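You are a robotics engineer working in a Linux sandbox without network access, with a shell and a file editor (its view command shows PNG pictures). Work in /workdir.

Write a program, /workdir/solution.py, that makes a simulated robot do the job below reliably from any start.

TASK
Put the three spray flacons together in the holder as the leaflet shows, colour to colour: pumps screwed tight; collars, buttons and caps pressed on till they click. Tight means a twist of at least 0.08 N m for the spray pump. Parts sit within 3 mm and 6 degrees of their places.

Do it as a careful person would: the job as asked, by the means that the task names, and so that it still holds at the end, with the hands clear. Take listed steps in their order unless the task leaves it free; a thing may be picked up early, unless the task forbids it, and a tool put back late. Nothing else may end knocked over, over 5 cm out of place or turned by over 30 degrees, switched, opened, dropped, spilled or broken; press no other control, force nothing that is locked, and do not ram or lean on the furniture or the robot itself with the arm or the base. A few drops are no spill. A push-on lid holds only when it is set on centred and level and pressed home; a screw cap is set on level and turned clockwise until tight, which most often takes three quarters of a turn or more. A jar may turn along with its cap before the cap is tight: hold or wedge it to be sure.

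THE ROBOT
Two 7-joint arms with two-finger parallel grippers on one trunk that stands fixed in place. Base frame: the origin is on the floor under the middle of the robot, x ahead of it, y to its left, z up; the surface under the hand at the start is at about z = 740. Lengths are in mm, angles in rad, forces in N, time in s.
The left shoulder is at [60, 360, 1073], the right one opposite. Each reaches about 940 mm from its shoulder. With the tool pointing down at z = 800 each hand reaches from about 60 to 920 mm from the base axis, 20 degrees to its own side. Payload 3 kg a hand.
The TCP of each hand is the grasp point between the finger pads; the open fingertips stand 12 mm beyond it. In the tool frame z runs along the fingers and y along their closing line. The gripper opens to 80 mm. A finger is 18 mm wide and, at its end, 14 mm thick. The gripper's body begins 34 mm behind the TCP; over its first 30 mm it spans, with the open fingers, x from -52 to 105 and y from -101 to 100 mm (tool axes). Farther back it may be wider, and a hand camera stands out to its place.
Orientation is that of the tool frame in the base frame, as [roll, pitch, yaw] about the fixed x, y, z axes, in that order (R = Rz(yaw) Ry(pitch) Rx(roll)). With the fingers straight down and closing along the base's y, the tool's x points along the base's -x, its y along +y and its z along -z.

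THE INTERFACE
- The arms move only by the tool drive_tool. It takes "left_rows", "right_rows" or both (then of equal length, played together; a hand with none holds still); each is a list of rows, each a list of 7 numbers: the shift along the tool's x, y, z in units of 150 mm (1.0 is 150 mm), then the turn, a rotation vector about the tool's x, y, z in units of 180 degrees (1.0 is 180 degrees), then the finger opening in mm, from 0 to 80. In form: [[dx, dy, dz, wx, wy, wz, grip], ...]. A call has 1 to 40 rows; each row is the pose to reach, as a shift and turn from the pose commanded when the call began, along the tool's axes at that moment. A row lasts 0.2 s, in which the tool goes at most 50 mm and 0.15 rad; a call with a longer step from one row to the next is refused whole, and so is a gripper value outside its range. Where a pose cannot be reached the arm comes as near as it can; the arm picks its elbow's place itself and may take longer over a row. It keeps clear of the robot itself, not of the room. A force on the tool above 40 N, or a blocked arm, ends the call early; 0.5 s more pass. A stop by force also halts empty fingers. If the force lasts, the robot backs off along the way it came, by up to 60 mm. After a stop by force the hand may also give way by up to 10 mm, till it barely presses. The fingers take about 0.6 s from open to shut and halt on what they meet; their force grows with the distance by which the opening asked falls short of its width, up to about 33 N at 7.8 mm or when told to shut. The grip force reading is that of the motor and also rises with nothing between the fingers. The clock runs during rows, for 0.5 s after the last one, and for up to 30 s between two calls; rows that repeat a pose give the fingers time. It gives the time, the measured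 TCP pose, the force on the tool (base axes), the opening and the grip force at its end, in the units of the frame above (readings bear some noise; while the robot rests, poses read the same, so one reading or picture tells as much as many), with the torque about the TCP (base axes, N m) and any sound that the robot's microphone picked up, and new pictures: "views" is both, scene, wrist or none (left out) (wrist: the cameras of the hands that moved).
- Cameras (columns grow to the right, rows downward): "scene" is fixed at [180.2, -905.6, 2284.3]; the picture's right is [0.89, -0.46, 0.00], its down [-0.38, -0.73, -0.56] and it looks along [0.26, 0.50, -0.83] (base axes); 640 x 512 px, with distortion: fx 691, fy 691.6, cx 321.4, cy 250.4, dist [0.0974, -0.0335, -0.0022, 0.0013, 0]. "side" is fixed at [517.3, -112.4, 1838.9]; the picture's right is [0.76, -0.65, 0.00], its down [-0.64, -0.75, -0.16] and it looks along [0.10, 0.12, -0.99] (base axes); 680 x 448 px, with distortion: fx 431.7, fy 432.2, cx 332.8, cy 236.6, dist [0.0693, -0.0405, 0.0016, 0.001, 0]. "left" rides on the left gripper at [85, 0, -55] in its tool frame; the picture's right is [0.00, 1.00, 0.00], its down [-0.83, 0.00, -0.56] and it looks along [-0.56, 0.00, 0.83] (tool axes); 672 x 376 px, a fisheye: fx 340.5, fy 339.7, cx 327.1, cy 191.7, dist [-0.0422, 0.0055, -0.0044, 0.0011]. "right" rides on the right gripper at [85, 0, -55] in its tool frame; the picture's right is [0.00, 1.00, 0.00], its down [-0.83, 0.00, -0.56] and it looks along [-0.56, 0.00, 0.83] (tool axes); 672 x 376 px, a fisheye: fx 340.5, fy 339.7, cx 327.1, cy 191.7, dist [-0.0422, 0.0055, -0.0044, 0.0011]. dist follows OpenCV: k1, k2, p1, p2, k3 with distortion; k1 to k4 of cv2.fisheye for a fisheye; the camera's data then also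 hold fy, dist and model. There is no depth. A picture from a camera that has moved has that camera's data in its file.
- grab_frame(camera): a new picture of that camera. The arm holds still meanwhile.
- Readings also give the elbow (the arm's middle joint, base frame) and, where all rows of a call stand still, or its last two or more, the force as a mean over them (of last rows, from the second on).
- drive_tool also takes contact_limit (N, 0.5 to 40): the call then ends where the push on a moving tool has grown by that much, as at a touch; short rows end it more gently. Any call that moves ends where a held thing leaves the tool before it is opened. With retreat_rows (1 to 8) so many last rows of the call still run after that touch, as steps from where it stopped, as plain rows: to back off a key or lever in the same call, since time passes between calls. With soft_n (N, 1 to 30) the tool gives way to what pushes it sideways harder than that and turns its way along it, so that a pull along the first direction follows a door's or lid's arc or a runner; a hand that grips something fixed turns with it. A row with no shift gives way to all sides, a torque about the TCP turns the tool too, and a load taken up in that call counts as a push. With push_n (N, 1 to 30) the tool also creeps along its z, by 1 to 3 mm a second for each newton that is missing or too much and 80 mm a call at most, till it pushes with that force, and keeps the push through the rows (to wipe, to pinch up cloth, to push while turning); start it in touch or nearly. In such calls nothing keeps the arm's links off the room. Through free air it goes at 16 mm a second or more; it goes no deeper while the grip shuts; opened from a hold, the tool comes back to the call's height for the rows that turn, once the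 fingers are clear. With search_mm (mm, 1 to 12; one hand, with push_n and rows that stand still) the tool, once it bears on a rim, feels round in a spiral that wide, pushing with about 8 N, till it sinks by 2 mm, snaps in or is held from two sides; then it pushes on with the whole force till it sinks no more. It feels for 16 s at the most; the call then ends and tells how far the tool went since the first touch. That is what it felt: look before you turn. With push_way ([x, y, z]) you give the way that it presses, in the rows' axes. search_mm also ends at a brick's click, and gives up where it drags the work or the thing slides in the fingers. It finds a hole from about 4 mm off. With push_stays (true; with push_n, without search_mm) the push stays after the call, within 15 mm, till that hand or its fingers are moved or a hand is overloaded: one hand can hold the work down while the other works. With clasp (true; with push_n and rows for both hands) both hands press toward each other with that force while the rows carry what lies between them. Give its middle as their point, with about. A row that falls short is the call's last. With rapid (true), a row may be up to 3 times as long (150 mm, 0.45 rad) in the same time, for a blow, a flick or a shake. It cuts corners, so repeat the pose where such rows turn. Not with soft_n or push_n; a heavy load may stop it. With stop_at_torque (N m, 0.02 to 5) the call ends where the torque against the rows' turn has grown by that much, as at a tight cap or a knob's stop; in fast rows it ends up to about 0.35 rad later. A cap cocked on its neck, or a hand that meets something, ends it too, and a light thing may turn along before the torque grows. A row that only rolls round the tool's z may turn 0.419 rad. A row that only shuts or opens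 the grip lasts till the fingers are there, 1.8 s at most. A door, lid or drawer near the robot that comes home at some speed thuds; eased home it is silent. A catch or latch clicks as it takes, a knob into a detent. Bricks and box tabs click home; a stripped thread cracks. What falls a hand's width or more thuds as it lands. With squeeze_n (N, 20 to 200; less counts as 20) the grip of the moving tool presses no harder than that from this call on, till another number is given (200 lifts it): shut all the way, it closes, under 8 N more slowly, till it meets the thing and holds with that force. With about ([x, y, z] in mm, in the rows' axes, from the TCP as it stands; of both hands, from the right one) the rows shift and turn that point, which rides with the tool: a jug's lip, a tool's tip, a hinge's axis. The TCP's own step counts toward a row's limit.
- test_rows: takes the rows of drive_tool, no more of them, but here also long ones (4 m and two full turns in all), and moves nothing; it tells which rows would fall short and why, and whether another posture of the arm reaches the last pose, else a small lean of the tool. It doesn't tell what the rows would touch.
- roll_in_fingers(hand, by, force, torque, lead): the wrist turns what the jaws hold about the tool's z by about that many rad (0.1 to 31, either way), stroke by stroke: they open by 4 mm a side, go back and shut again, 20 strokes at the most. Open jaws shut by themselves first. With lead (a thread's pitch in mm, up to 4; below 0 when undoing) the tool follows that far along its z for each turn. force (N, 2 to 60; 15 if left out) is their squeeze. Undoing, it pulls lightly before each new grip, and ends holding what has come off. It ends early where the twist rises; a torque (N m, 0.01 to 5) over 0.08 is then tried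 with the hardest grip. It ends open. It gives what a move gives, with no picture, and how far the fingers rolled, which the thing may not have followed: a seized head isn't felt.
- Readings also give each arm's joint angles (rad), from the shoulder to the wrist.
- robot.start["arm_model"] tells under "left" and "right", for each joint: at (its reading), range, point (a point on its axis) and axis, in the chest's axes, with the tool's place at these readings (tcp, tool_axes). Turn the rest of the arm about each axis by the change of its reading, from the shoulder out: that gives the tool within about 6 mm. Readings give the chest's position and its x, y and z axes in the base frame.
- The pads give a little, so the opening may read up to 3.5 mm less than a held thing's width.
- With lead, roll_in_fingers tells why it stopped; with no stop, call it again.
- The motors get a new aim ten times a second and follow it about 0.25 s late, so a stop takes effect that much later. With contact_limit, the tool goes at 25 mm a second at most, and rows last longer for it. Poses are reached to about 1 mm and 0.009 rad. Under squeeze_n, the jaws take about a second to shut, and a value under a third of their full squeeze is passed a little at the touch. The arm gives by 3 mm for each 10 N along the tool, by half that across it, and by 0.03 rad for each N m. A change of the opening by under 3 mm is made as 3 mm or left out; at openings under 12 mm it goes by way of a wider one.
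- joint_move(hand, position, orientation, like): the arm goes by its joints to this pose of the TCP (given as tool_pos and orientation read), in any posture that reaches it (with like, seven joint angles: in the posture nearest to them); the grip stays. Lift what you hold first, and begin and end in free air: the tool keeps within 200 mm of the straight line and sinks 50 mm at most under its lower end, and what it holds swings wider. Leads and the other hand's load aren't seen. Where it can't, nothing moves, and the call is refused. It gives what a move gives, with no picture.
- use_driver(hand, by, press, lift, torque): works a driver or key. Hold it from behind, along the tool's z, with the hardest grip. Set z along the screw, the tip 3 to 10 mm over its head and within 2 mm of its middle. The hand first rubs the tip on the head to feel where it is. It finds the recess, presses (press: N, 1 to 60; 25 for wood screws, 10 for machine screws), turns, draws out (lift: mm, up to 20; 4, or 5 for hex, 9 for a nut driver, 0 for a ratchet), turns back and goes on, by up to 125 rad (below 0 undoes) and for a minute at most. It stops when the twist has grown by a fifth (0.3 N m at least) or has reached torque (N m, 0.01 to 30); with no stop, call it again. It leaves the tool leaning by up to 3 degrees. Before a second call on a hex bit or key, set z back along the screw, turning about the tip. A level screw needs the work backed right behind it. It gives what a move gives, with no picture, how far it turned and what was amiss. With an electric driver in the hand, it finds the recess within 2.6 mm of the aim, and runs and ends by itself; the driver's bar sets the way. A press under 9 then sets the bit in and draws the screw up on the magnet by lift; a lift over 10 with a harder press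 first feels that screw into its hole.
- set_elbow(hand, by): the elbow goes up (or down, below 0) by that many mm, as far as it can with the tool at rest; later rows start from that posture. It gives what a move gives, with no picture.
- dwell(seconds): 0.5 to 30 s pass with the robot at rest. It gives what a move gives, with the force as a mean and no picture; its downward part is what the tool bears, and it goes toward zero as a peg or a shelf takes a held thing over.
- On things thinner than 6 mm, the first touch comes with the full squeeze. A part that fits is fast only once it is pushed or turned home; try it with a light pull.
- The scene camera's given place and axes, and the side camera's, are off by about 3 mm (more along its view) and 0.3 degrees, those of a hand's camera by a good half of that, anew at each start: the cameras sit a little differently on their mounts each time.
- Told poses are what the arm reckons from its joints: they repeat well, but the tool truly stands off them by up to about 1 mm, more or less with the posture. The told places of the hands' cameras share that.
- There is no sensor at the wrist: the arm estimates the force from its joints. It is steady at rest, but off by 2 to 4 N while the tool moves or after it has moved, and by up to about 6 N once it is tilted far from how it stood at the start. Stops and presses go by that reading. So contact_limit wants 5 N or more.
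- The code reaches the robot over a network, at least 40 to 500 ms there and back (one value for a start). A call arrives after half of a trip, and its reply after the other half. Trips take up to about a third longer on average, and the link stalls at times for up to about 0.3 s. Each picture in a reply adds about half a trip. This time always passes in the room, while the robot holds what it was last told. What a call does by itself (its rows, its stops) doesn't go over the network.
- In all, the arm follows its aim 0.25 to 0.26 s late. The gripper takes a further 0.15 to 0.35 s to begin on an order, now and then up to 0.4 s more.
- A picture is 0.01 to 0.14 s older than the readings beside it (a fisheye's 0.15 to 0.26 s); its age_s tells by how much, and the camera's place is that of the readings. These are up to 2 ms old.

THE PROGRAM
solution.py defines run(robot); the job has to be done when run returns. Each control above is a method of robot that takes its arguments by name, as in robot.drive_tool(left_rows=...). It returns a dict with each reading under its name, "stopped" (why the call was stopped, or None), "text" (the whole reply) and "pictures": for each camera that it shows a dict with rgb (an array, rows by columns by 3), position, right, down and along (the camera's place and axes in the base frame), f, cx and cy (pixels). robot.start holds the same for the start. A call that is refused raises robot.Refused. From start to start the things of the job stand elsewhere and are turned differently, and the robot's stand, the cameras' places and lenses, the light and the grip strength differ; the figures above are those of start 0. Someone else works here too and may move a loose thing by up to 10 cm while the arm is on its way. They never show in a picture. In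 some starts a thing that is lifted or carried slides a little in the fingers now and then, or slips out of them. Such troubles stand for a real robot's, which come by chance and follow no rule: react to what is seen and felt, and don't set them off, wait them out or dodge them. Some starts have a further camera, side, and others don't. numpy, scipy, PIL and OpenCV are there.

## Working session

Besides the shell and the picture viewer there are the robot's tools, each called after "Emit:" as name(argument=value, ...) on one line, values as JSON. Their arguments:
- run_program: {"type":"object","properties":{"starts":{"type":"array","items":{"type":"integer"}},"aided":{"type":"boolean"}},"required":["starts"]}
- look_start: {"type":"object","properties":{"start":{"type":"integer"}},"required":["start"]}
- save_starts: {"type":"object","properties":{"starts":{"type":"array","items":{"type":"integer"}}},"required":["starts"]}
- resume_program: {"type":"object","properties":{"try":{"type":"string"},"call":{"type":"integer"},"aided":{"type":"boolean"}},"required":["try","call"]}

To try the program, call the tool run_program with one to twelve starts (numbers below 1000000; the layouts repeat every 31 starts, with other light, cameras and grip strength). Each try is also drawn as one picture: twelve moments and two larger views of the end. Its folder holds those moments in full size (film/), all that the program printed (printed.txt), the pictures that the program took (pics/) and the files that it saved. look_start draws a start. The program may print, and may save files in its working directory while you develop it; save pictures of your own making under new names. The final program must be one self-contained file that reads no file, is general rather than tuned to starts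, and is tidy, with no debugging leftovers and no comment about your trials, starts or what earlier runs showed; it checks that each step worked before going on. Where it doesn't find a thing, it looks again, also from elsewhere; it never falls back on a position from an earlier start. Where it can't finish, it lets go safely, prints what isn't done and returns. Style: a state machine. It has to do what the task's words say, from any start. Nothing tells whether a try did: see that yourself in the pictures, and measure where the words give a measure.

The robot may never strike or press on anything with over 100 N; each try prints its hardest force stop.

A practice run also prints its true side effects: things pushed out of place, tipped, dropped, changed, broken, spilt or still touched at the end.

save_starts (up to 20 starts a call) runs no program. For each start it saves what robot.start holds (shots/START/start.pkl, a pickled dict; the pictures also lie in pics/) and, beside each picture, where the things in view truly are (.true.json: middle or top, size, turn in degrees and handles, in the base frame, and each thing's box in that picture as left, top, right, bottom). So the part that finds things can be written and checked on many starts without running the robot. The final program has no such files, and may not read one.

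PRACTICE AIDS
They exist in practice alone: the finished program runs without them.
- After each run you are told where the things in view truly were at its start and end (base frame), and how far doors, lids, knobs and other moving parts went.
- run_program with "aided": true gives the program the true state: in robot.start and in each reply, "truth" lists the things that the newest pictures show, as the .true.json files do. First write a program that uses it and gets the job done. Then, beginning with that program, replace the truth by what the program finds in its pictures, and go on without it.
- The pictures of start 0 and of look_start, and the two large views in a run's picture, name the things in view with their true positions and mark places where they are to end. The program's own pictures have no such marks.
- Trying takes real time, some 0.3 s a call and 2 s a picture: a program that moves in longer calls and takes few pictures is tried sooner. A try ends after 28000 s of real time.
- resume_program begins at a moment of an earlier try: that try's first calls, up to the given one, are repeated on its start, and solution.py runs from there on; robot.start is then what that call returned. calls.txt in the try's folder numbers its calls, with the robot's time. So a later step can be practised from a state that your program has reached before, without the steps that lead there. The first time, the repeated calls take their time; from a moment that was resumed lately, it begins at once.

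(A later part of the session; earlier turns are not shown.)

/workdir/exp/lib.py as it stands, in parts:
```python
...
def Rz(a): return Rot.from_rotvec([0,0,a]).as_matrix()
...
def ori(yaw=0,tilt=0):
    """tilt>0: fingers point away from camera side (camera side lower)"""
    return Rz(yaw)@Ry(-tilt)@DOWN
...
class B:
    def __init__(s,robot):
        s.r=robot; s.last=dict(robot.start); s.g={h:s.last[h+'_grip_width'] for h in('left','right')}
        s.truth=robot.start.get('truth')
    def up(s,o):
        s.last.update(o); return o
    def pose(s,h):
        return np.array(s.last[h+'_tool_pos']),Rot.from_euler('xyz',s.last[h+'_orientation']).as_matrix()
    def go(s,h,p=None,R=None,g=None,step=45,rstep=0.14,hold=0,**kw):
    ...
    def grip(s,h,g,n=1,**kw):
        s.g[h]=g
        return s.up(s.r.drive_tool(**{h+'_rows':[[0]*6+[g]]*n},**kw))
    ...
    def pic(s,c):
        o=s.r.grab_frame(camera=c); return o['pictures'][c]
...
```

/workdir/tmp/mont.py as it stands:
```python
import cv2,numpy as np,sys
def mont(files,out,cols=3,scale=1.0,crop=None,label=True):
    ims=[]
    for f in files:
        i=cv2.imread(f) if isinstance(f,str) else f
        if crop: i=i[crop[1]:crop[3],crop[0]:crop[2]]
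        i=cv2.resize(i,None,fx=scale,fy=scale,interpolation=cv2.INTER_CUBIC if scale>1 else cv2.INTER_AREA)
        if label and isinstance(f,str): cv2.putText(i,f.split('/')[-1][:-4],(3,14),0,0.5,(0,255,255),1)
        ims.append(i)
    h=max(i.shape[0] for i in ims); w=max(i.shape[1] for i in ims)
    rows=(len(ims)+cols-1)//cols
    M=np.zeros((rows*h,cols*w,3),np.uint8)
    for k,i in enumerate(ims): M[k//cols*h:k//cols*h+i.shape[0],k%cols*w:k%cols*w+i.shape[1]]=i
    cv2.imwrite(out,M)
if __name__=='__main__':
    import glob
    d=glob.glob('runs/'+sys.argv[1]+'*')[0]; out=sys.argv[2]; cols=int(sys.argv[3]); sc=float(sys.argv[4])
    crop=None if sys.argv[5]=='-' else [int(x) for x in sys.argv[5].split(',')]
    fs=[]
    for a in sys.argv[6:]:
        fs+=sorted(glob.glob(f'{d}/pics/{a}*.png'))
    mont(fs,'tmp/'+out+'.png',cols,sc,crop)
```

View /workdir/tmp/a.png

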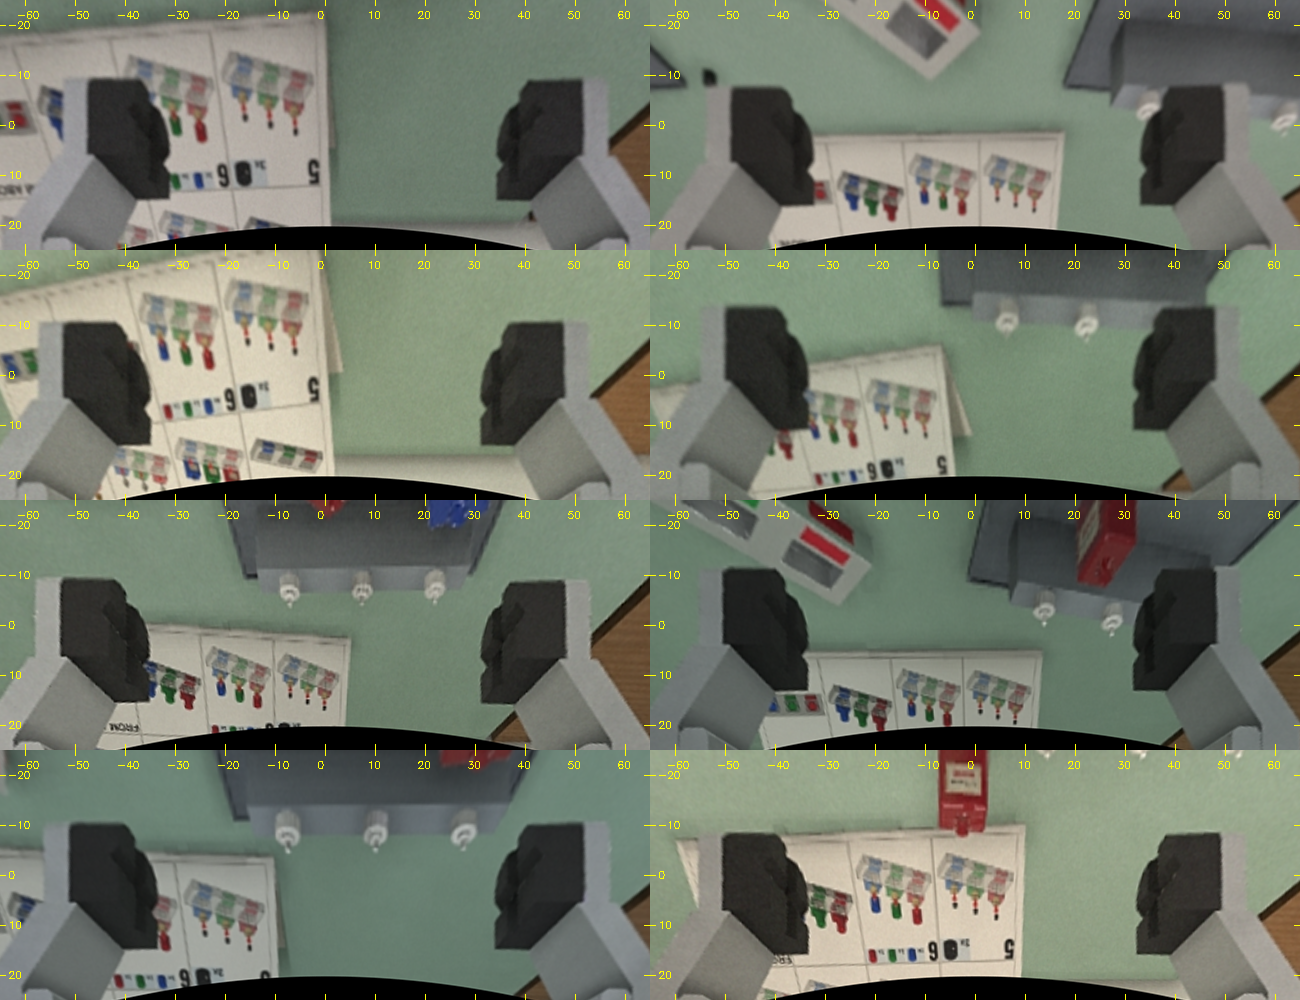

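View /workdir/tmp/b.png

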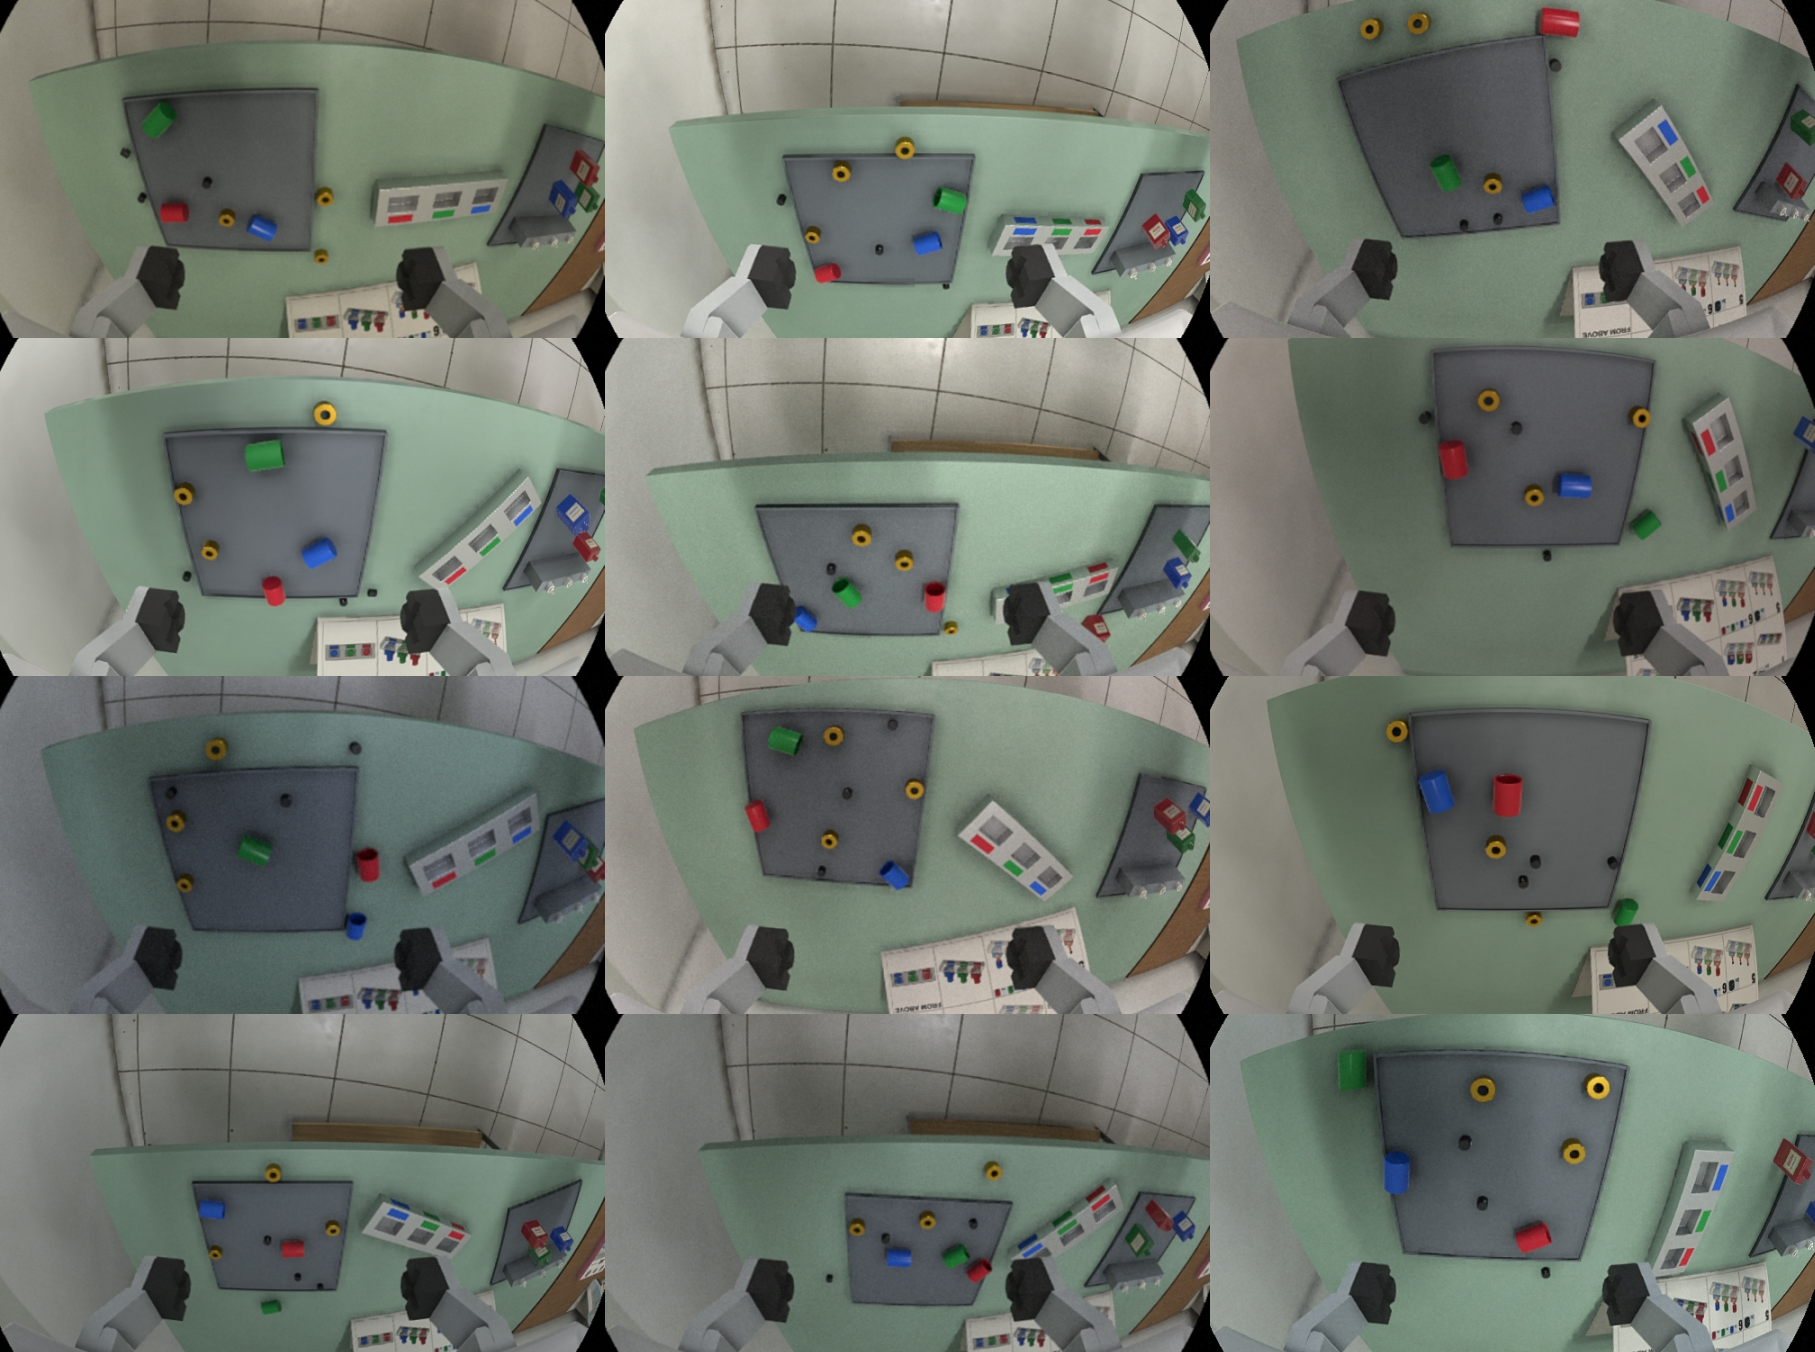

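```bash
cd /workdir; cat >> exp/lib.py <<'E'
def st(s,h,tag=''):
    l=s.last; p,R=s.pose(h)
    extra=[x for x in l['text'].split('\n') if not x.startswith(('time','left_','right_','chest','pictures','truth')) and 'joints allow' not in x]
    print(tag,'t%.0f'%l['time'],p,'F',l[h+'_wrist_force'],'M',l[h+'_moment'],'w',l[h+'_grip_width'],l[h+'_gripper_force'],' '.join(extra)[:330])
B.st=st
def T(b,name,near=None):
    c=[t for t in b.truth if t['name']==name]
    if near is not None: c.sort(key=lambda t:np.linalg.norm(np.array(t['centre'][:2])-near[:2]))
    return np.array(c[0]['centre']),c[0]['yaw']*D
def wrap(a,per=2*np.pi): return (a+per/2)%per-per/2
def exact(b,h,p,R):
    b.go(h,p,R); b.go(h,p,R)
E
cat > exp/e2.py <<'E'
def run(robot):
    b=B(robot); h='left'
    b.go('right',[450,-400,1050])
    H,hy=T(b,'flacon holder')
    for i,c in enumerate(('red','green','blue')):
        F,fy=T(b,c+' flacon')
        R=ori(wrap(fy,np.pi))
        b.go(h,[F[0],F[1],900],R,g=50); b.go(h,[F[0],F[1],830],R); exact(b,h,[F[0],F[1],799],R)
        b.grip(h,0); b.st(h,'grip')
        b.go(h,[F[0],F[1],900],R); b.st(h,'lift')
        P=H+Rz(hy)@[75*(i-1),5,0]; R=ori(wrap(hy,np.pi))
        b.go(h,[P[0],P[1],900],R); exact(b,h,[P[0],P[1],825],R); b.st(h,'over'); b.pic(h)
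        b.go(h,[P[0],P[1],790],R,step=5,contact_limit=8); b.st(h,'down')
        if b.pose(h)[0][2]>810:
            b.grip(h,0,3,push_n=10,search_mm=4); b.st(h,'search')
        b.grip(h,50); b.st(h,'open')
        b.go(h,[P[0],P[1],900],R); b.pic(h)
    Q,_=T(b,'spray pump'); R=ori(0)
    b.go(h,[Q[0],Q[1],900],R,g=40); exact(b,h,[Q[0],Q[1],822],R); b.pic(h)
    b.grip(h,0); b.st(h,'grip pump')
    b.go(h,[Q[0],Q[1],920],R); b.st(h,'lift'); b.pic(h)
    b.go(h,[500,100,950],R)
    b.go('right',[500,-100,900],ori(90*D,50*D)); b.pic('right')
    b.go('right',[450,-400,1050],ori())
    P=H+Rz(hy)@[0,5,0]
    b.go(h,[P[0],P[1],920],R); exact(b,h,[P[0],P[1],900],R); b.pic(h)
    b.go(h,[P[0],P[1],815],R,step=5,contact_limit=6); b.st(h,'pump down'); b.pic(h)
E
cat exp/lib.py exp/e2.py > solution.py
```

```text
(no output)
```

Emit:
run_program(starts=[1], aided=true)

```text
start 1: the program crashed; ended at 0 s after 1 calls; force stops 0; side effects: none; picture: runs/005_start1/film.png
truly, at the start (base frame, mm): flacon holder middle [701.0, 140.0, 753.0], turned -135.0 degrees; red flacon middle [608.0, 508.0, 783.0], turned -165.0 degrees; green flacon middle [729.0, 553.0, 783.0], turned 134.0 degrees; blue flacon middle [645.0, 405.0, 783.0], turned -165.0 degrees; spray pump middle [795.0, 542.0, 790.0], turned -96.0 degrees; gold collar middle [714.0, -234.0, 754.0], turned -141.0 degrees; black push button middle [585.0, -116.0, 753.0], turned -78.0 degrees; red flacon cap middle [811.0, -230.0, 761.0], turned -176.0 degrees; spray pump middle [788.0, 472.0, 790.0], turned -96.0 degrees; gold collar middle [837.0, -297.0, 754.0], turned -104.0 degrees; black push button middle [720.0, -159.0, 753.0], turned 11.0 degrees; green flacon cap middle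 [689.0, -102.0, 761.0], turned -3.0 degrees; spray pump middle [781.0, 403.0, 790.0], turned -96.0 degrees; gold collar middle [804.0, -117.0, 754.0], turned -118.0 degrees; black push button middle [828.0, -42.0, 747.0], turned 68.0 degrees; blue flacon cap middle [697.0, -312.0, 761.0], turned 40.0 degrees
truly, at the end (base frame, mm): flacon holder middle [701.0, 140.0, 753.0], turned -135.0 degrees; red flacon middle [608.0, 508.0, 783.0], turned -165.0 degrees; green flacon middle [729.0, 553.0, 783.0], turned 134.0 degrees; blue flacon middle [645.0, 405.0, 783.0], turned -165.0 degrees; spray pump middle [795.0, 542.0, 790.0], turned -96.0 degrees; gold collar middle [714.0, -234.0, 754.0], turned -141.0 degrees; black push button middle [585.0, -116.0, 753.0], turned -78.0 degrees; red flacon cap middle [811.0, -230.0, 761.0], turned -176.0 degrees; spray pump middle [788.0, 472.0, 790.0], turned -96.0 degrees; gold collar middle [837.0, -297.0, 754.0], turned -104.0 degrees; black push button middle [720.0, -159.0, 753.0], turned 11.0 degrees; green flacon cap middle [689.0, -102.0, 761.0], turned -3.0 degrees; spray pump middle [781.0, 403.0, 790.0], turned -96.0 degrees; gold collar middle [804.0, -117.0, 754.0], turned -118.0 degrees; black push button middle [828.0, -42.0, 747.0], turned 68.0 degrees; blue flacon cap middle [697.0, -312.0, 761.0], turned 40.0 degrees
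Traceback (most recent call last):
  File "solution.py", line 60, in run
    b.go('right',[450,-400,1050])
    ~~~~^^^^^^^^^^^^^^^^^^^^^^^^^
  File "solution.py", line 29, in go
    return s.up(s.r.drive_tool(**{h+'_rows':rows},**kw))
                ~~~~~~~~~~~~~~^^^^^^^^^^^^^^^^^^^^^^^^^
Refused: 80.1 is not a number from 0 to 80
```

```bash
cd /workdir; sed -i "s/s.g={h:s.last\[h+'_grip_width'\] for/s.g={h:min(80,s.last[h+'_grip_width']) for/" exp/lib.py; cat exp/lib.py exp/e2.py > solution.py
```

```text
(no output)
```

Emit:
run_program(starts=[1], aided=true)

```text
start 1: the program ran to its end; ended at 86 s after 60 calls; force stops 0; side effects: sp pump is still touched; picture: runs/006_start1/film.png
truly, at the start (base frame, mm): flacon holder middle [701.0, 140.0, 753.0], turned -135.0 degrees; red flacon middle [608.0, 508.0, 783.0], turned -165.0 degrees; green flacon middle [729.0, 553.0, 783.0], turned 134.0 degrees; blue flacon middle [645.0, 405.0, 783.0], turned -165.0 degrees; spray pump middle [795.0, 542.0, 790.0], turned -96.0 degrees; gold collar middle [714.0, -234.0, 754.0], turned -141.0 degrees; black push button middle [585.0, -116.0, 753.0], turned -78.0 degrees; red flacon cap middle [811.0, -230.0, 761.0], turned -176.0 degrees; spray pump middle [788.0, 472.0, 790.0], turned -96.0 degrees; gold collar middle [837.0, -297.0, 754.0], turned -104.0 degrees; black push button middle [720.0, -159.0, 753.0], turned 11.0 degrees; green flacon cap middle [689.0, -102.0, 761.0], turned -3.0 degrees; spray pump middle [781.0, 403.0, 790.0], turned -96.0 degrees; gold collar middle [804.0, -117.0, 754.0], turned -118.0 degrees; black push button middle [828.0, -42.0, 747.0], turned 68.0 degrees; blue flacon cap middle [697.0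, -312.0, 761.0], turned 40.0 degrees
truly, at the end (base frame, mm): flacon holder middle [701.0, 140.0, 753.0], turned -135.0 degrees; red flacon middle [757.0, 190.0, 783.0], turned -135.0 degrees; green flacon middle [705.0, 136.0, 784.0], turned -135.0 degrees; blue flacon middle [651.0, 84.0, 783.0], turned -135.0 degrees; spray pump middle [705.0, 136.0, 801.0], turned -96.0 degrees; gold collar middle [714.0, -234.0, 754.0], turned -141.0 degrees; black push button middle [585.0, -116.0, 753.0], turned -78.0 degrees; red flacon cap middle [811.0, -230.0, 761.0], turned -176.0 degrees; spray pump middle [788.0, 472.0, 790.0], turned -96.0 degrees; gold collar middle [837.0, -297.0, 754.0], turned -104.0 degrees; black push button middle [720.0, -159.0, 753.0], turned 11.0 degrees; green flacon cap middle [689.0, -102.0, 761.0], turned -3.0 degrees; spray pump middle [781.0, 403.0, 790.0], turned -96.0 degrees; gold collar middle [804.0, -117.0, 754.0], turned -118.0 degrees; black push button middle [828.0, -42.0, 747.0], turned 68.0 degrees; blue flacon cap middle [697.0, -312.0, 761.0], turned 40.0 degrees
grip t9 [608.2 507.7 799.1] F [1.2, 0.9, 1.4] M [-0.09, -0.06, -0.11] w 30.0 36.2 
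lift t10 [608.3 508.1 900.2] F [0.8, -0.8, -0.7] M [0.12, -0.25, -0.24] w 30.0 36.6 
over t15 [757.6 189.7 825. ] F [-0.3, -1.7, -2.1] M [0.1, -0.17, -0.2] w 30.0 36.2 
down t17 [757.8 189.5 799.3] F [2.2, -0.3, 0.1] M [-0.03, 0.04, 0.01] w 30.0 36.4 stopped in row 8 (left hand): the force on the tool changed by as much as was asked; the commanded pose now lies on the row's line, as far along as the tool got
open t19 [757.7 189.4 799.3] F [1.7, -0.1, 0.2] M [-0.04, 0.07, 0.0] w 49.8 0.1 
grip t28 [729.2 553.1 799.2] F [1.3, -0.4, 0.6] M [-0.01, -0.12, -0.09] w 30.0 36.5 
lift t30 [729.6 552.9 899.5] F [0.4, 0.2, -1.6] M [0.06, -0.2, -0.22] w 30.0 37.0 
over t35 [704.6 136.7 824.7] F [0.6, -1.6, -1.5] M [0.06, -0.14, -0.2] w 30.0 36.9 
down t38 [704.7 136.9 799.5] F [0.3, -0.4, 1.8] M [0.02, -0.13, 0.04] w 30.0 36.9 stopped in row 7 (left hand): the force on the tool changed by as much as was asked; the commanded pose now lies on the row's line, as far along as the tool got
open t39 [704.7 136.9 799.5] F [0.0, -0.8, 1.9] M [0.0, -0.15, 0.03] w 49.8 0.0 
grip t48 [645.7 405.  798.6] F [-0.3, -1.2, -1.5] M [0.14, 0.05, 0.0] w 30.0 36.7 
lift t49 [645.  404.3 898.9] F [-0.3, -0.7, -0.7] M [0.04, -0.15, -0.27] w 30.0 37.1 
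over t54 [651.2  84.  824. ] F [1.7, -0.4, -0.2] M [-0.1, 0.01, 0.03] w 30.0 36.7 
down t56 [651.8  84.5 798.6] F [2.1, -0.6, 2.3] M [0.08, 0.05, -0.09] w 30.0 36.6 stopped in row 7 (left hand): the force on the tool changed by as much as was asked; the commanded pose now lies on the row's line, as far along as the tool got
open t58 [650.9  83.8 798.4] F [0.3, 0.0, 0.7] M [-0.13, 0.04, -0.22] w 49.8 0.0 
grip pump t66 [795.1 542.  820.5] F [1.8, -0.8, 0.0] M [0.0, -0.15, -0.11] w 18.6 37.2 
lift t68 [794.1 542.3 919.4] F [-0.2, 0.2, -1.1] M [-0.09, -0.18, -0.06] w 18.6 37.0 
pump down t86 [704.8 136.5 831.4] F [0.3, -0.6, 0.7] M [0.16, -0.18, -0.07] w 18.6 37.0 stopped in row 16 (left hand): the force on the tool changed by as much as was asked; the commanded pose now lies on the row's line, as far along as the tool got
```

```bash
cd /workdir; ls runs/006_start1/pics/*.png | xargs -n1 basename | tr '\n' ' '; tail -8 runs/006_start1/calls.txt; python3 - <<'E'
import glob,sys
sys.path.insert(0,'tmp')
from mont import mont
fs=sorted(glob.glob('runs/006_start1/pics/*.png'))
mont([fs[4]]+fs[-5:],'tmp/a.png',2,1.3)
E
```

```text
000_left.png 000_right.png 000_scene.png 000_side.png 013_left.png 018_left.png 031_left.png 036_left.png 048_left.png 053_left.png 058_left.png 061_left.png 065_right.png 071_left.png 074_left.png 53 74.6 s grab_frame
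54 78.2 s drive_tool
55 79.9 s drive_tool
56 80.8 s drive_tool
57 81.8 s drive_tool
58 82.0 s grab_frame
59 86.0 s drive_tool
60 86.2 s grab_frame
```

View /workdir/tmp/a.png

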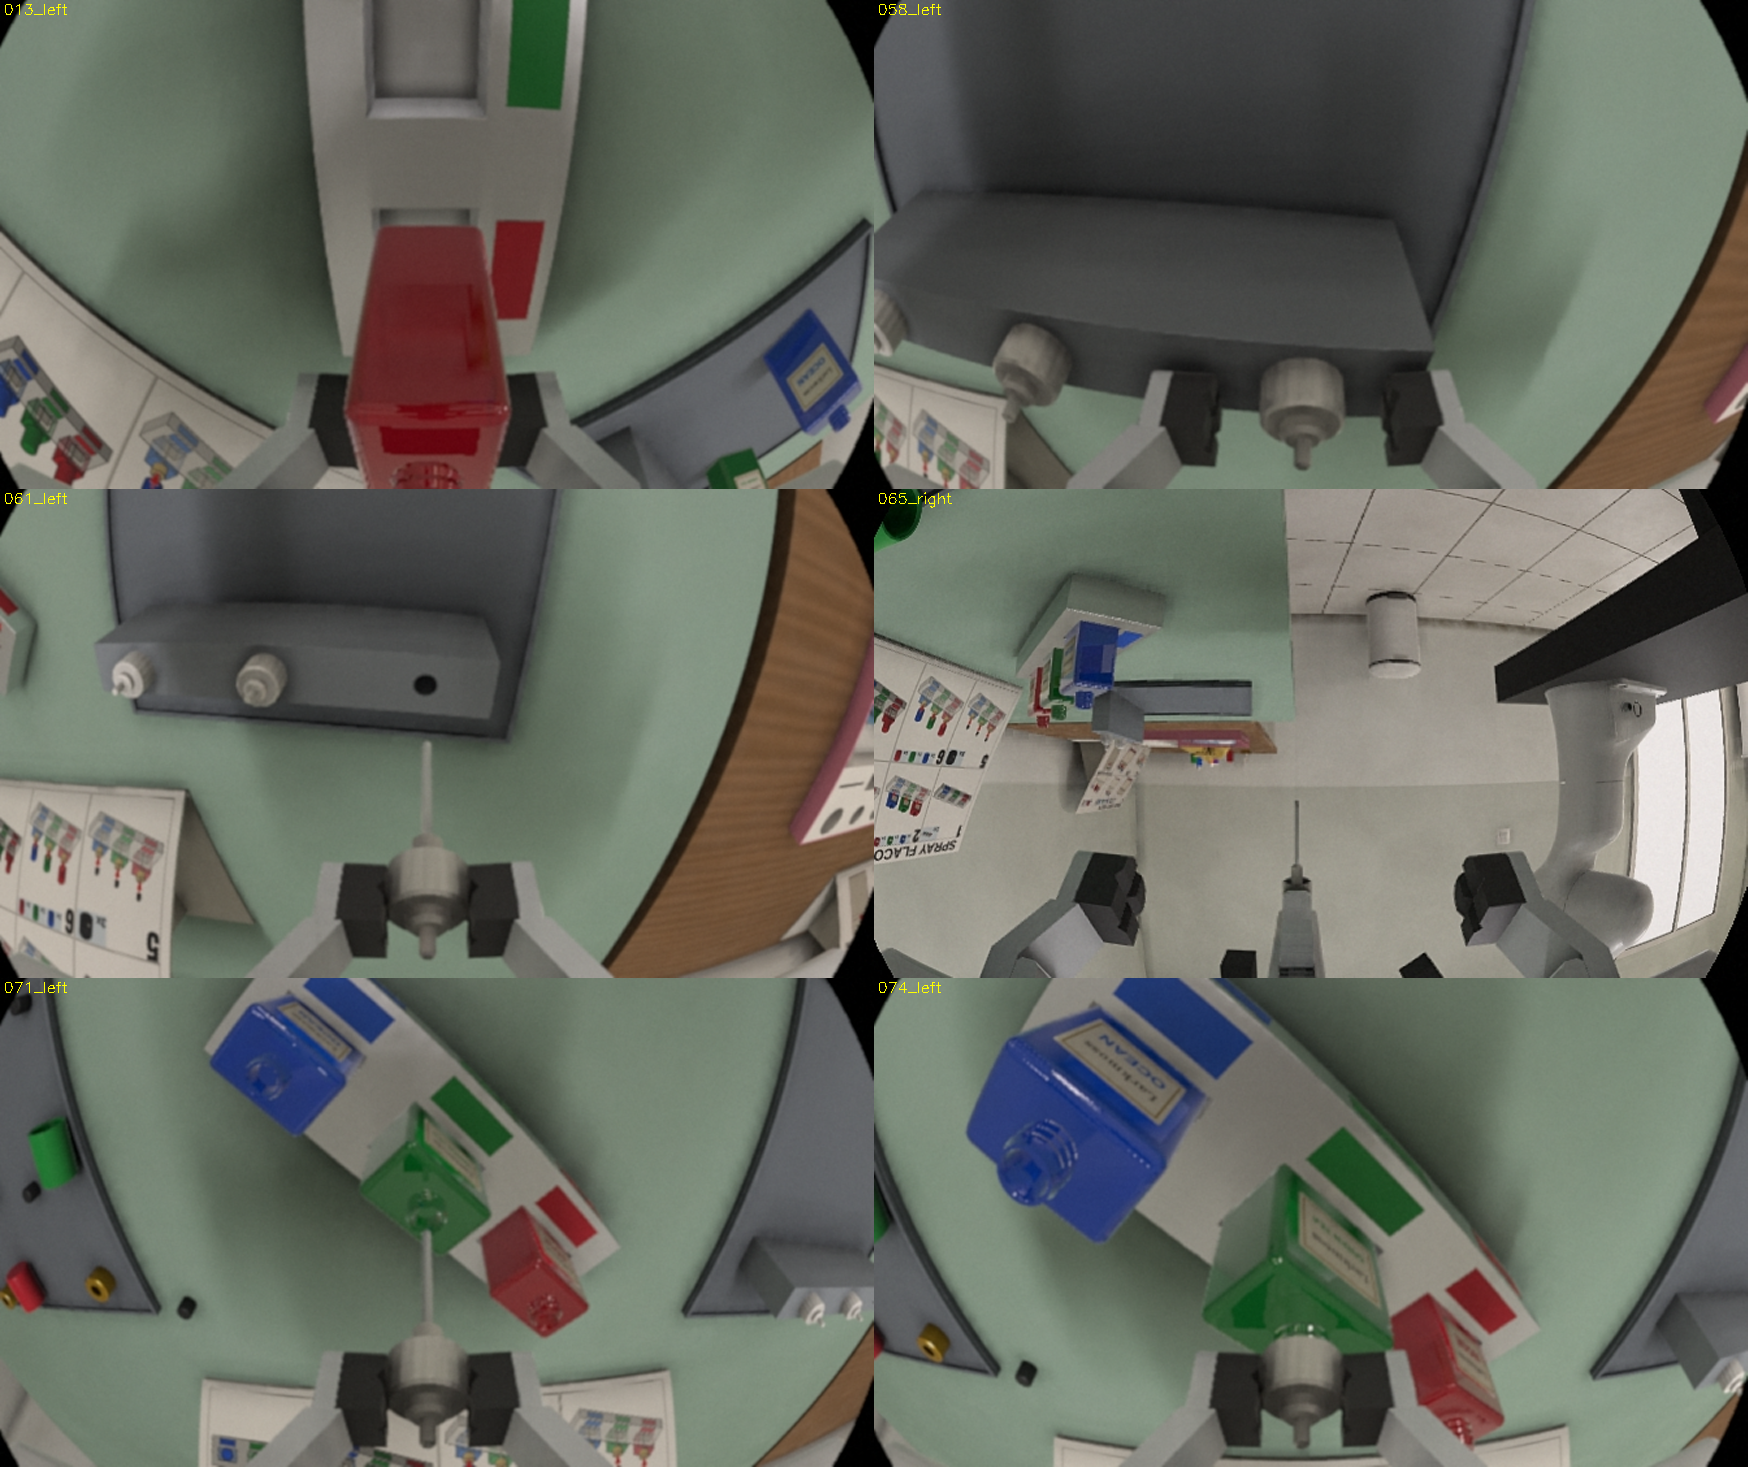

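```bash
cd /workdir; cat > exp/e3.py <<'E'
def run(robot):
    b=B(robot); h='left'; b.g[h]=0
    b.st(h,'start')
    for k in range(4):
        b.up(robot.roll_in_fingers(hand=h,by=3.0,force=15,lead=2.0,torque=0.12)); b.st(h,'roll')
        b.up(robot.grab_frame(camera='left')); print([ (t['centre'],t['yaw'],t['tilt']) for t in b.last['truth'] if t['name']=='spray pump' and t['centre'][1]<300])
E
cat exp/lib.py exp/e3.py > solution.py
```

```text
(no output)
```

Emit:
resume_program(try="006_start1", call=59, aided=true)

```text
start 1: the program ran to its end; ended at 159 s after 8 calls; force stops 0; side effects: none; picture: runs/007_start1/film.png
truly, at the start (base frame, mm): flacon holder middle [701.0, 140.0, 753.0], turned -135.0 degrees; red flacon middle [608.0, 508.0, 783.0], turned -165.0 degrees; green flacon middle [729.0, 553.0, 783.0], turned 134.0 degrees; blue flacon middle [645.0, 405.0, 783.0], turned -165.0 degrees; spray pump middle [795.0, 542.0, 790.0], turned -96.0 degrees; gold collar middle [714.0, -234.0, 754.0], turned -141.0 degrees; black push button middle [585.0, -116.0, 753.0], turned -78.0 degrees; red flacon cap middle [811.0, -230.0, 761.0], turned -176.0 degrees; spray pump middle [788.0, 472.0, 790.0], turned -96.0 degrees; gold collar middle [837.0, -297.0, 754.0], turned -104.0 degrees; black push button middle [720.0, -159.0, 753.0], turned 11.0 degrees; green flacon cap middle [689.0, -102.0, 761.0], turned -3.0 degrees; spray pump middle [781.0, 403.0, 790.0], turned -96.0 degrees; gold collar middle [804.0, -117.0, 754.0], turned -118.0 degrees; black push button middle [828.0, -42.0, 747.0], turned 68.0 degrees; blue flacon cap middle [697.0, -312.0, 761.0], turned 40.0 degrees
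truly, at the end (base frame, mm): flacon holder middle [701.0, 140.0, 753.0], turned -135.0 degrees; red flacon middle [757.0, 190.0, 783.0], turned -135.0 degrees; green flacon middle [704.0, 137.0, 783.0], turned -137.0 degrees; blue flacon middle [651.0, 84.0, 783.0], turned -135.0 degrees; spray pump middle [704.0, 137.0, 796.0], turned -64.0 degrees; gold collar middle [714.0, -234.0, 754.0], turned -141.0 degrees; black push button middle [585.0, -116.0, 753.0], turned -78.0 degrees; red flacon cap middle [811.0, -230.0, 761.0], turned -176.0 degrees; spray pump middle [788.0, 472.0, 790.0], turned -96.0 degrees; gold collar middle [837.0, -297.0, 754.0], turned -104.0 degrees; black push button middle [720.0, -159.0, 753.0], turned 11.0 degrees; green flacon cap middle [689.0, -102.0, 761.0], turned -3.0 degrees; spray pump middle [781.0, 403.0, 790.0], turned -96.0 degrees; gold collar middle [804.0, -117.0, 754.0], turned -118.0 degrees; black push button middle [828.0, -42.0, 747.0], turned 68.0 degrees; blue flacon cap middle [697.0, -312.0, 761.0], turned 40.0 degrees
start t86 [704.7 136.3 831.7] F [0.3, -0.6, 0.7] M [0.16, -0.18, -0.07] w 18.6 37.0 stopped in row 16 (left hand): the force on the tool changed by as much as was asked; the commanded pose now lies on the row's line, as far along as the tool got
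roll t94 [705.1 136.9 830.2] F [0.2, 0.1, 1.0] M [0.06, -0.15, -0.07] w 30.9 0.2 fingers rolled: 3.002 strokes: 2
[([705.0, 136.0, 800.0], 92.0, 0)]
roll t111 [704.3 138.2 829.1] F [1.5, 0.4, 1.4] M [-0.12, -0.08, 0.03] w 30.0 0.1 fingers rolled: 3.002 strokes: 2
[([705.0, 137.0, 799.0], -80.0, 0)]
roll t135 [703.9 138.  828. ] F [0.8, -1.2, -0.8] M [0.0, -0.13, -0.04] w 30.0 0.1 fingers rolled: 3.002 strokes: 3
[([705.0, 136.0, 797.0], 108.0, 0)]
roll t159 [703.6 137.8 827. ] F [1.5, -1.3, -0.4] M [0.18, 0.05, 0.01] w 30.9 0.1 fingers rolled: 3.002 strokes: 3
[([704.0, 137.0, 796.0], -64.0, 0)]
```

```bash
cd /workdir; cat > exp/e3.py <<'E'
def run(robot):
    b=B(robot); h='left'; b.g[h]=30
    def tr():
        b.up(robot.grab_frame(camera='left')); print([ (t['centre'],t['yaw'],t['tilt']) for t in b.last['truth'] if t['name'] in('spray pump','green flacon','flacon holder') and t['centre'][1]<300])
    for k in range(4):
        o=b.up(robot.roll_in_fingers(hand=h,by=3.0,force=15,lead=2.7,torque=0.12)); b.st(h,'roll')
        print({k:v for k,v in o.items() if not k.startswith(('left','right','chest','text','truth'))})
        tr()
        if 'twist' in o['text'] or 'tight' in o['text']: break
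    p,R=b.pose(h)
    b.go(h,p+[0,0,60],R); tr()
E
cat exp/lib.py exp/e3.py > solution.py
```

```text
(no output)
```

Emit:
resume_program(try="007_start1", call=67, aided=true)

```text
start 1: the program ran to its end; ended at 180 s after 4 calls; force stops 0; side effects: none; picture: runs/008_start1/film.png
truly, at the start (base frame, mm): flacon holder middle [701.0, 140.0, 753.0], turned -135.0 degrees; red flacon middle [608.0, 508.0, 783.0], turned -165.0 degrees; green flacon middle [729.0, 553.0, 783.0], turned 134.0 degrees; blue flacon middle [645.0, 405.0, 783.0], turned -165.0 degrees; spray pump middle [795.0, 542.0, 790.0], turned -96.0 degrees; gold collar middle [714.0, -234.0, 754.0], turned -141.0 degrees; black push button middle [585.0, -116.0, 753.0], turned -78.0 degrees; red flacon cap middle [811.0, -230.0, 761.0], turned -176.0 degrees; spray pump middle [788.0, 472.0, 790.0], turned -96.0 degrees; gold collar middle [837.0, -297.0, 754.0], turned -104.0 degrees; black push button middle [720.0, -159.0, 753.0], turned 11.0 degrees; green flacon cap middle [689.0, -102.0, 761.0], turned -3.0 degrees; spray pump middle [781.0, 403.0, 790.0], turned -96.0 degrees; gold collar middle [804.0, -117.0, 754.0], turned -118.0 degrees; black push button middle [828.0, -42.0, 747.0], turned 68.0 degrees; blue flacon cap middle [697.0, -312.0, 761.0], turned 40.0 degrees
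truly, at the end (base frame, mm): flacon holder middle [701.0, 140.0, 753.0], turned -135.0 degrees; red flacon middle [757.0, 190.0, 783.0], turned -135.0 degrees; green flacon middle [705.0, 137.0, 783.0], turned -134.0 degrees; blue flacon middle [651.0, 84.0, 783.0], turned -135.0 degrees; spray pump middle [705.0, 137.0, 795.0], turned -92.0 degrees; gold collar middle [714.0, -234.0, 754.0], turned -141.0 degrees; black push button middle [585.0, -116.0, 753.0], turned -78.0 degrees; red flacon cap middle [811.0, -230.0, 761.0], turned -176.0 degrees; spray pump middle [788.0, 472.0, 790.0], turned -96.0 degrees; gold collar middle [837.0, -297.0, 754.0], turned -104.0 degrees; black push button middle [720.0, -159.0, 753.0], turned 11.0 degrees; green flacon cap middle [689.0, -102.0, 761.0], turned -3.0 degrees; spray pump middle [781.0, 403.0, 790.0], turned -96.0 degrees; gold collar middle [804.0, -117.0, 754.0], turned -118.0 degrees; black push button middle [828.0, -42.0, 747.0], turned 68.0 degrees; blue flacon cap middle [697.0, -312.0, 761.0], turned 40.0 degrees
roll t178 [703.9 138.2 826.3] F [0.9, -0.5, -0.8] M [0.06, -0.22, 0.09] w 30.9 0.1 fingers rolled: 0.209 strokes: 2 stopped: the twist at the wrist rose to the torque asked for
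{'stopped': 'the twist at the wrist rose to the torque asked for', 'time': 178.0, 'fingers rolled': 0.209, 'strokes': 2, 'pictures': {}}
[([701.0, 140.0, 753.0], -135.0, 0), ([705.0, 137.0, 783.0], -134.0, 0), ([705.0, 137.0, 795.0], -92.0, 0)]
[([701.0, 140.0, 753.0], -135.0, 0), ([705.0, 137.0, 783.0], -134.0, 0), ([705.0, 137.0, 795.0], -92.0, 0)]
```

```bash
cd /workdir; cat > exp/e4.py <<'E'
def run(robot):
    b=B(robot); h='right'
    b.go('left',[500,350,1000],ori(),g=80)
    def tr(names):
        b.up(robot.grab_frame(camera=h)); print([ (t['name'],t['centre'],t['yaw'],t['tilt']) for t in b.last['truth'] if t['name'] in names and 60<t['centre'][1]<300])
    P=np.array([704.7,136.6,0]); R=ori(37*D,15*D)
    for name,C,zg,z0,z1 in (('gold collar',[714,-234],761,845,820),('black push button',[720,-159],761,853,832)):
        b.go(h,C+[880],R,g=45); exact(b,h,C+[zg],R); b.pic(h); b.grip(h,0); b.st(h,'grip')
        b.go(h,C+[880],R); b.go(h,P+[0,0,880],R); exact(b,h,P+[0,0,z0],R); b.pic(h)
        b.go(h,P+[0,0,z1],R,step=3,contact_limit=5); b.st(h,'touch')
        for i in range(12):
            d=R.T@[0,0,-1.0]
            b.up(robot.drive_tool(right_rows=[list(d/150)+[0,0,0,0]]*3)); b.st(h,'p%d'%i)
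            if b.last[h+'_wrist_force'][2]>26: break
        tr([name,'flacon holder'])
        b.grip(h,45); b.go(h,P+[0,0,880],R); tr([name])
E
cat exp/lib.py exp/e4.py > solution.py
```

```text
(no output)
```

Emit:
resume_program(try="008_start1", call=70, aided=true)

```text
start 1: the program ran to its end; ended at 249 s after 55 calls; force stops 4, the hardest at 49 N; side effects: none; picture: runs/009_start1/film.png
truly, at the start (base frame, mm): flacon holder middle [701.0, 140.0, 753.0], turned -135.0 degrees; red flacon middle [608.0, 508.0, 783.0], turned -165.0 degrees; green flacon middle [729.0, 553.0, 783.0], turned 134.0 degrees; blue flacon middle [645.0, 405.0, 783.0], turned -165.0 degrees; spray pump middle [795.0, 542.0, 790.0], turned -96.0 degrees; gold collar middle [714.0, -234.0, 754.0], turned -141.0 degrees; black push button middle [585.0, -116.0, 753.0], turned -78.0 degrees; red flacon cap middle [811.0, -230.0, 761.0], turned -176.0 degrees; spray pump middle [788.0, 472.0, 790.0], turned -96.0 degrees; gold collar middle [837.0, -297.0, 754.0], turned -104.0 degrees; black push button middle [720.0, -159.0, 753.0], turned 11.0 degrees; green flacon cap middle [689.0, -102.0, 761.0], turned -3.0 degrees; spray pump middle [781.0, 403.0, 790.0], turned -96.0 degrees; gold collar middle [804.0, -117.0, 754.0], turned -118.0 degrees; black push button middle [828.0, -42.0, 747.0], turned 68.0 degrees; blue flacon cap middle [697.0, -312.0, 761.0], turned 40.0 degrees
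truly, at the end (base frame, mm): flacon holder middle [701.0, 140.0, 753.0], turned -135.0 degrees; red flacon middle [757.0, 190.0, 783.0], turned -135.0 degrees; green flacon middle [705.0, 137.0, 783.0], turned -134.0 degrees; blue flacon middle [651.0, 84.0, 783.0], turned -135.0 degrees; spray pump middle [705.0, 137.0, 795.0], turned -92.0 degrees; gold collar middle [736.0, 72.0, 748.0], turned 146.0 degrees; black push button middle [586.0, -117.0, 753.0], turned -78.0 degrees; red flacon cap middle [812.0, -233.0, 761.0], turned -86.0 degrees; spray pump middle [788.0, 472.0, 790.0], turned -96.0 degrees; gold collar middle [838.0, -298.0, 754.0], turned -104.0 degrees; black push button middle [761.0, 92.0, 747.0], turned 5.0 degrees; green flacon cap middle [690.0, -106.0, 761.0], turned -93.0 degrees; spray pump middle [781.0, 403.0, 790.0], turned -96.0 degrees; gold collar middle [805.0, -117.0, 754.0], turned -118.0 degrees; black push button middle [828.0, -42.0, 747.0], turned 68.0 degrees; blue flacon cap middle [698.0, -315.0, 761.0], turned -85.0 degrees
210 [712.  107.4 855.4] F [2.9, -18.8, 3.0] M [2.68, 0.49, 1.07] w 23.4 37.0 stops so far: 2, the hardest at 40 N
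p11 t211 [712.  107.4 855.4] F [2.9, -19.2, 3.0] M [2.72, 0.49, 1.06] w 23.4 37.3 stops so far: 2, the hardest at 40 N
[('flacon holder', [701.0, 140.0, 753.0], -135.0, 0), ('gold collar', [712.0, 108.0, 848.0], -139.0, 6)]
[('gold collar', [736.0, 72.0, 748.0], 146.0, 0)]
grip t221 [ 719.6 -159.1  760.2] F [1.1, 0.5, 3.4] M [-0.07, 0.19, 0.1] w 12.0 37.2 stops so far: 3, the hardest at 49 N
touch t228 [706.4 134.1 852.1] F [0.8, 0.2, -0.8] M [0.08, -0.15, 0.29] w 12.0 36.7 right hand out of reach, approached as far as the arm can: row 2 (row 2: the arm would meet the other arm; short by 4.0 mm and 0.0 rad) stops so far: 4, the hardest at 49 N stopped in row 3 (right hand): the force on the tool changed by as much as was asked (hand on the other arm); the commanded pose now lies on the row's line, 
p0 t230 [706.4 134.1 851.3] F [0.9, 0.0, -0.3] M [-0.01, 0.12, 0.24] w 12.0 36.6 stops so far: 4, the hardest at 49 N
p1 t231 [706.5 134.1 850.2] F [0.3, 0.3, -0.3] M [0.03, 0.05, 0.35] w 12.0 36.7 stops so far: 4, the hardest at 49 N
p2 t232 [706.4 134.1 849.2] F [0.0, 0.5, -0.4] M [-0.01, -0.01, 0.16] w 12.0 37.3 stops so far: 4, the hardest at 49 N
p3 t234 [706.4 134.1 849.1] F [0.0, 0.3, 1.5] M [0.02, -0.01, 0.12] w 12.0 37.1 stops so far: 4, the hardest at 49 N
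p4 t235 [706.4 134.1 849.1] F [0.0, 0.4, 3.3] M [0.02, 0.04, 0.1] w 12.0 36.2 stops so far: 4, the hardest at 49 N
p5 t236 [706.5 134.1 849.1] F [0.0, 0.5, 3.3] M [0.04, 0.04, 0.09] w 12.0 36.8 stops so far: 4, the hardest at 49 N
p6 t238 [706.6 134.3 849. ] F [-1.1, -0.9, 6.3] M [0.06, 0.22, 0.28] w 12.0 36.9 stops so far: 4, the hardest at 49 N
p7 t239 [706.3 134.3 849. ] F [0.7, -0.9, 6.6] M [0.16, 0.17, 0.28] w 12.0 37.7 stops so far: 4, the hardest at 49 N
p8 t240 [706.4 134.2 849. ] F [0.1, -0.2, 7.6] M [0.16, 0.18, 0.28] w 12.0 36.8 stops so far: 4, the hardest at 49 N
p9 t242 [706.5 134.2 849. ] F [-0.5, -0.4, 10.3] M [0.12, -0.07, 0.28] w 12.0 37.0 stops so far: 4, the hardest at 49 N
p10 t244 [706.5 134.2 849. ] F [-0.3, 0.0, 9.8] M [0.13, -0.09, 0.28] w 12.0 36.7 stops so far: 4, the hardest at 49 N
p11 t245 [706.6 134.2 849. ] F [0.0, 0.1, 9.9] M [0.13, -0.07, 0.29] w 12.0 37.8 stops so far: 4, the hardest at 49 N
[('flacon holder', [701.0, 140.0, 753.0], -135.0, 0), ('black push button', [707.0, 135.0, 841.0], 11.0, 2)]
[('black push button', [761.0, 92.0, 747.0], 5.0, 180)]
```

```bash
cd /workdir; head -c 1800 runs/009_start1/printed.txt
```

```text
grip t188 [ 713.7 -233.2  761.2] F [0.7, 1.5, -0.3] M [-0.08, -0.09, 0.03] w 23.4 37.2 
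touch t195 [712.1 107.4 855.4] F [3.1, -19.0, 3.1] M [2.72, 0.48, 1.08] w 23.4 37.3 right hand out of reach, approached as far as the arm can: row 2 (row 2: the arm would meet the other arm; short by 6.0 mm and 0.017 rad) stops so far: 2, the hardest at 40 N
p0 t196 [712.1 107.4 855.4] F [2.9, -19.1, 3.1] M [2.72, 0.47, 1.07] w 23.4 37.4 stops so far: 2, the hardest at 40 N
p1 t198 [712.1 107.4 855.4] F [2.9, -19.0, 3.2] M [2.73, 0.5, 1.07] w 23.4 36.6 stops so far: 2, the hardest at 40 N
p2 t199 [712.  107.4 855.4] F [3.0, -18.9, 3.0] M [2.69, 0.5, 1.07] w 23.4 37.4 stops so far: 2, the hardest at 40 N
p3 t201 [712.  107.4 855.4] F [2.9, -19.1, 2.9] M [2.73, 0.48, 1.07] w 23.4 37.5 stops so far: 2, the hardest at 40 N
p4 t202 [712.  107.4 855.4] F [3.1, -19.1, 3.0] M [2.72, 0.5, 1.08] w 23.4 36.4 stops so far: 2, the hardest at 40 N
p5 t203 [712.  107.4 855.4] F [3.2, -19.1, 3.2] M [2.72, 0.53, 1.08] w 23.4 36.8 stops so far: 2, the hardest at 40 N
p6 t205 [712.  107.4 855.4] F [3.1, -19.1, 3.1] M [2.72, 0.52, 1.09] w 23.4 37.0 stops so far: 2, the hardest at 40 N
p7 t206 [712.  107.4 855.4] F [2.9, -18.9, 2.9] M [2.71, 0.5, 1.07] w 23.4 37.1 stops so far: 2, the hardest at 40 N
p8 t207 [712.  107.4 855.4] F [3.1, -19.0, 3.2] M [2.71, 0.51, 1.08] w 23.4 37.4 stops so far: 2, the hardest at 40 N
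p9 t209 [712.  107.4 855.4] F [3.1, -19.0, 2.9] M [2.72, 0.5, 1.07] w 23.4 36.8 stops so far: 2, the hardest at 40 N
p10 t210 [712.  107.4 855.4] F [2.9, -18.8, 3.0] M [2.68, 0.49, 1.07] w 23.4 37.0 stops so far: 2, the hardest at 40 N
p11 t211 [712.  107.4 855.4] F [2.9, -19.2, 3.0] M [2.72, 0.49, 1.06] w 23.4 37.3 stops so far: 2, the hardest at 40 N
[('flacon holder', [701.0, 140.0, 753.0]
```

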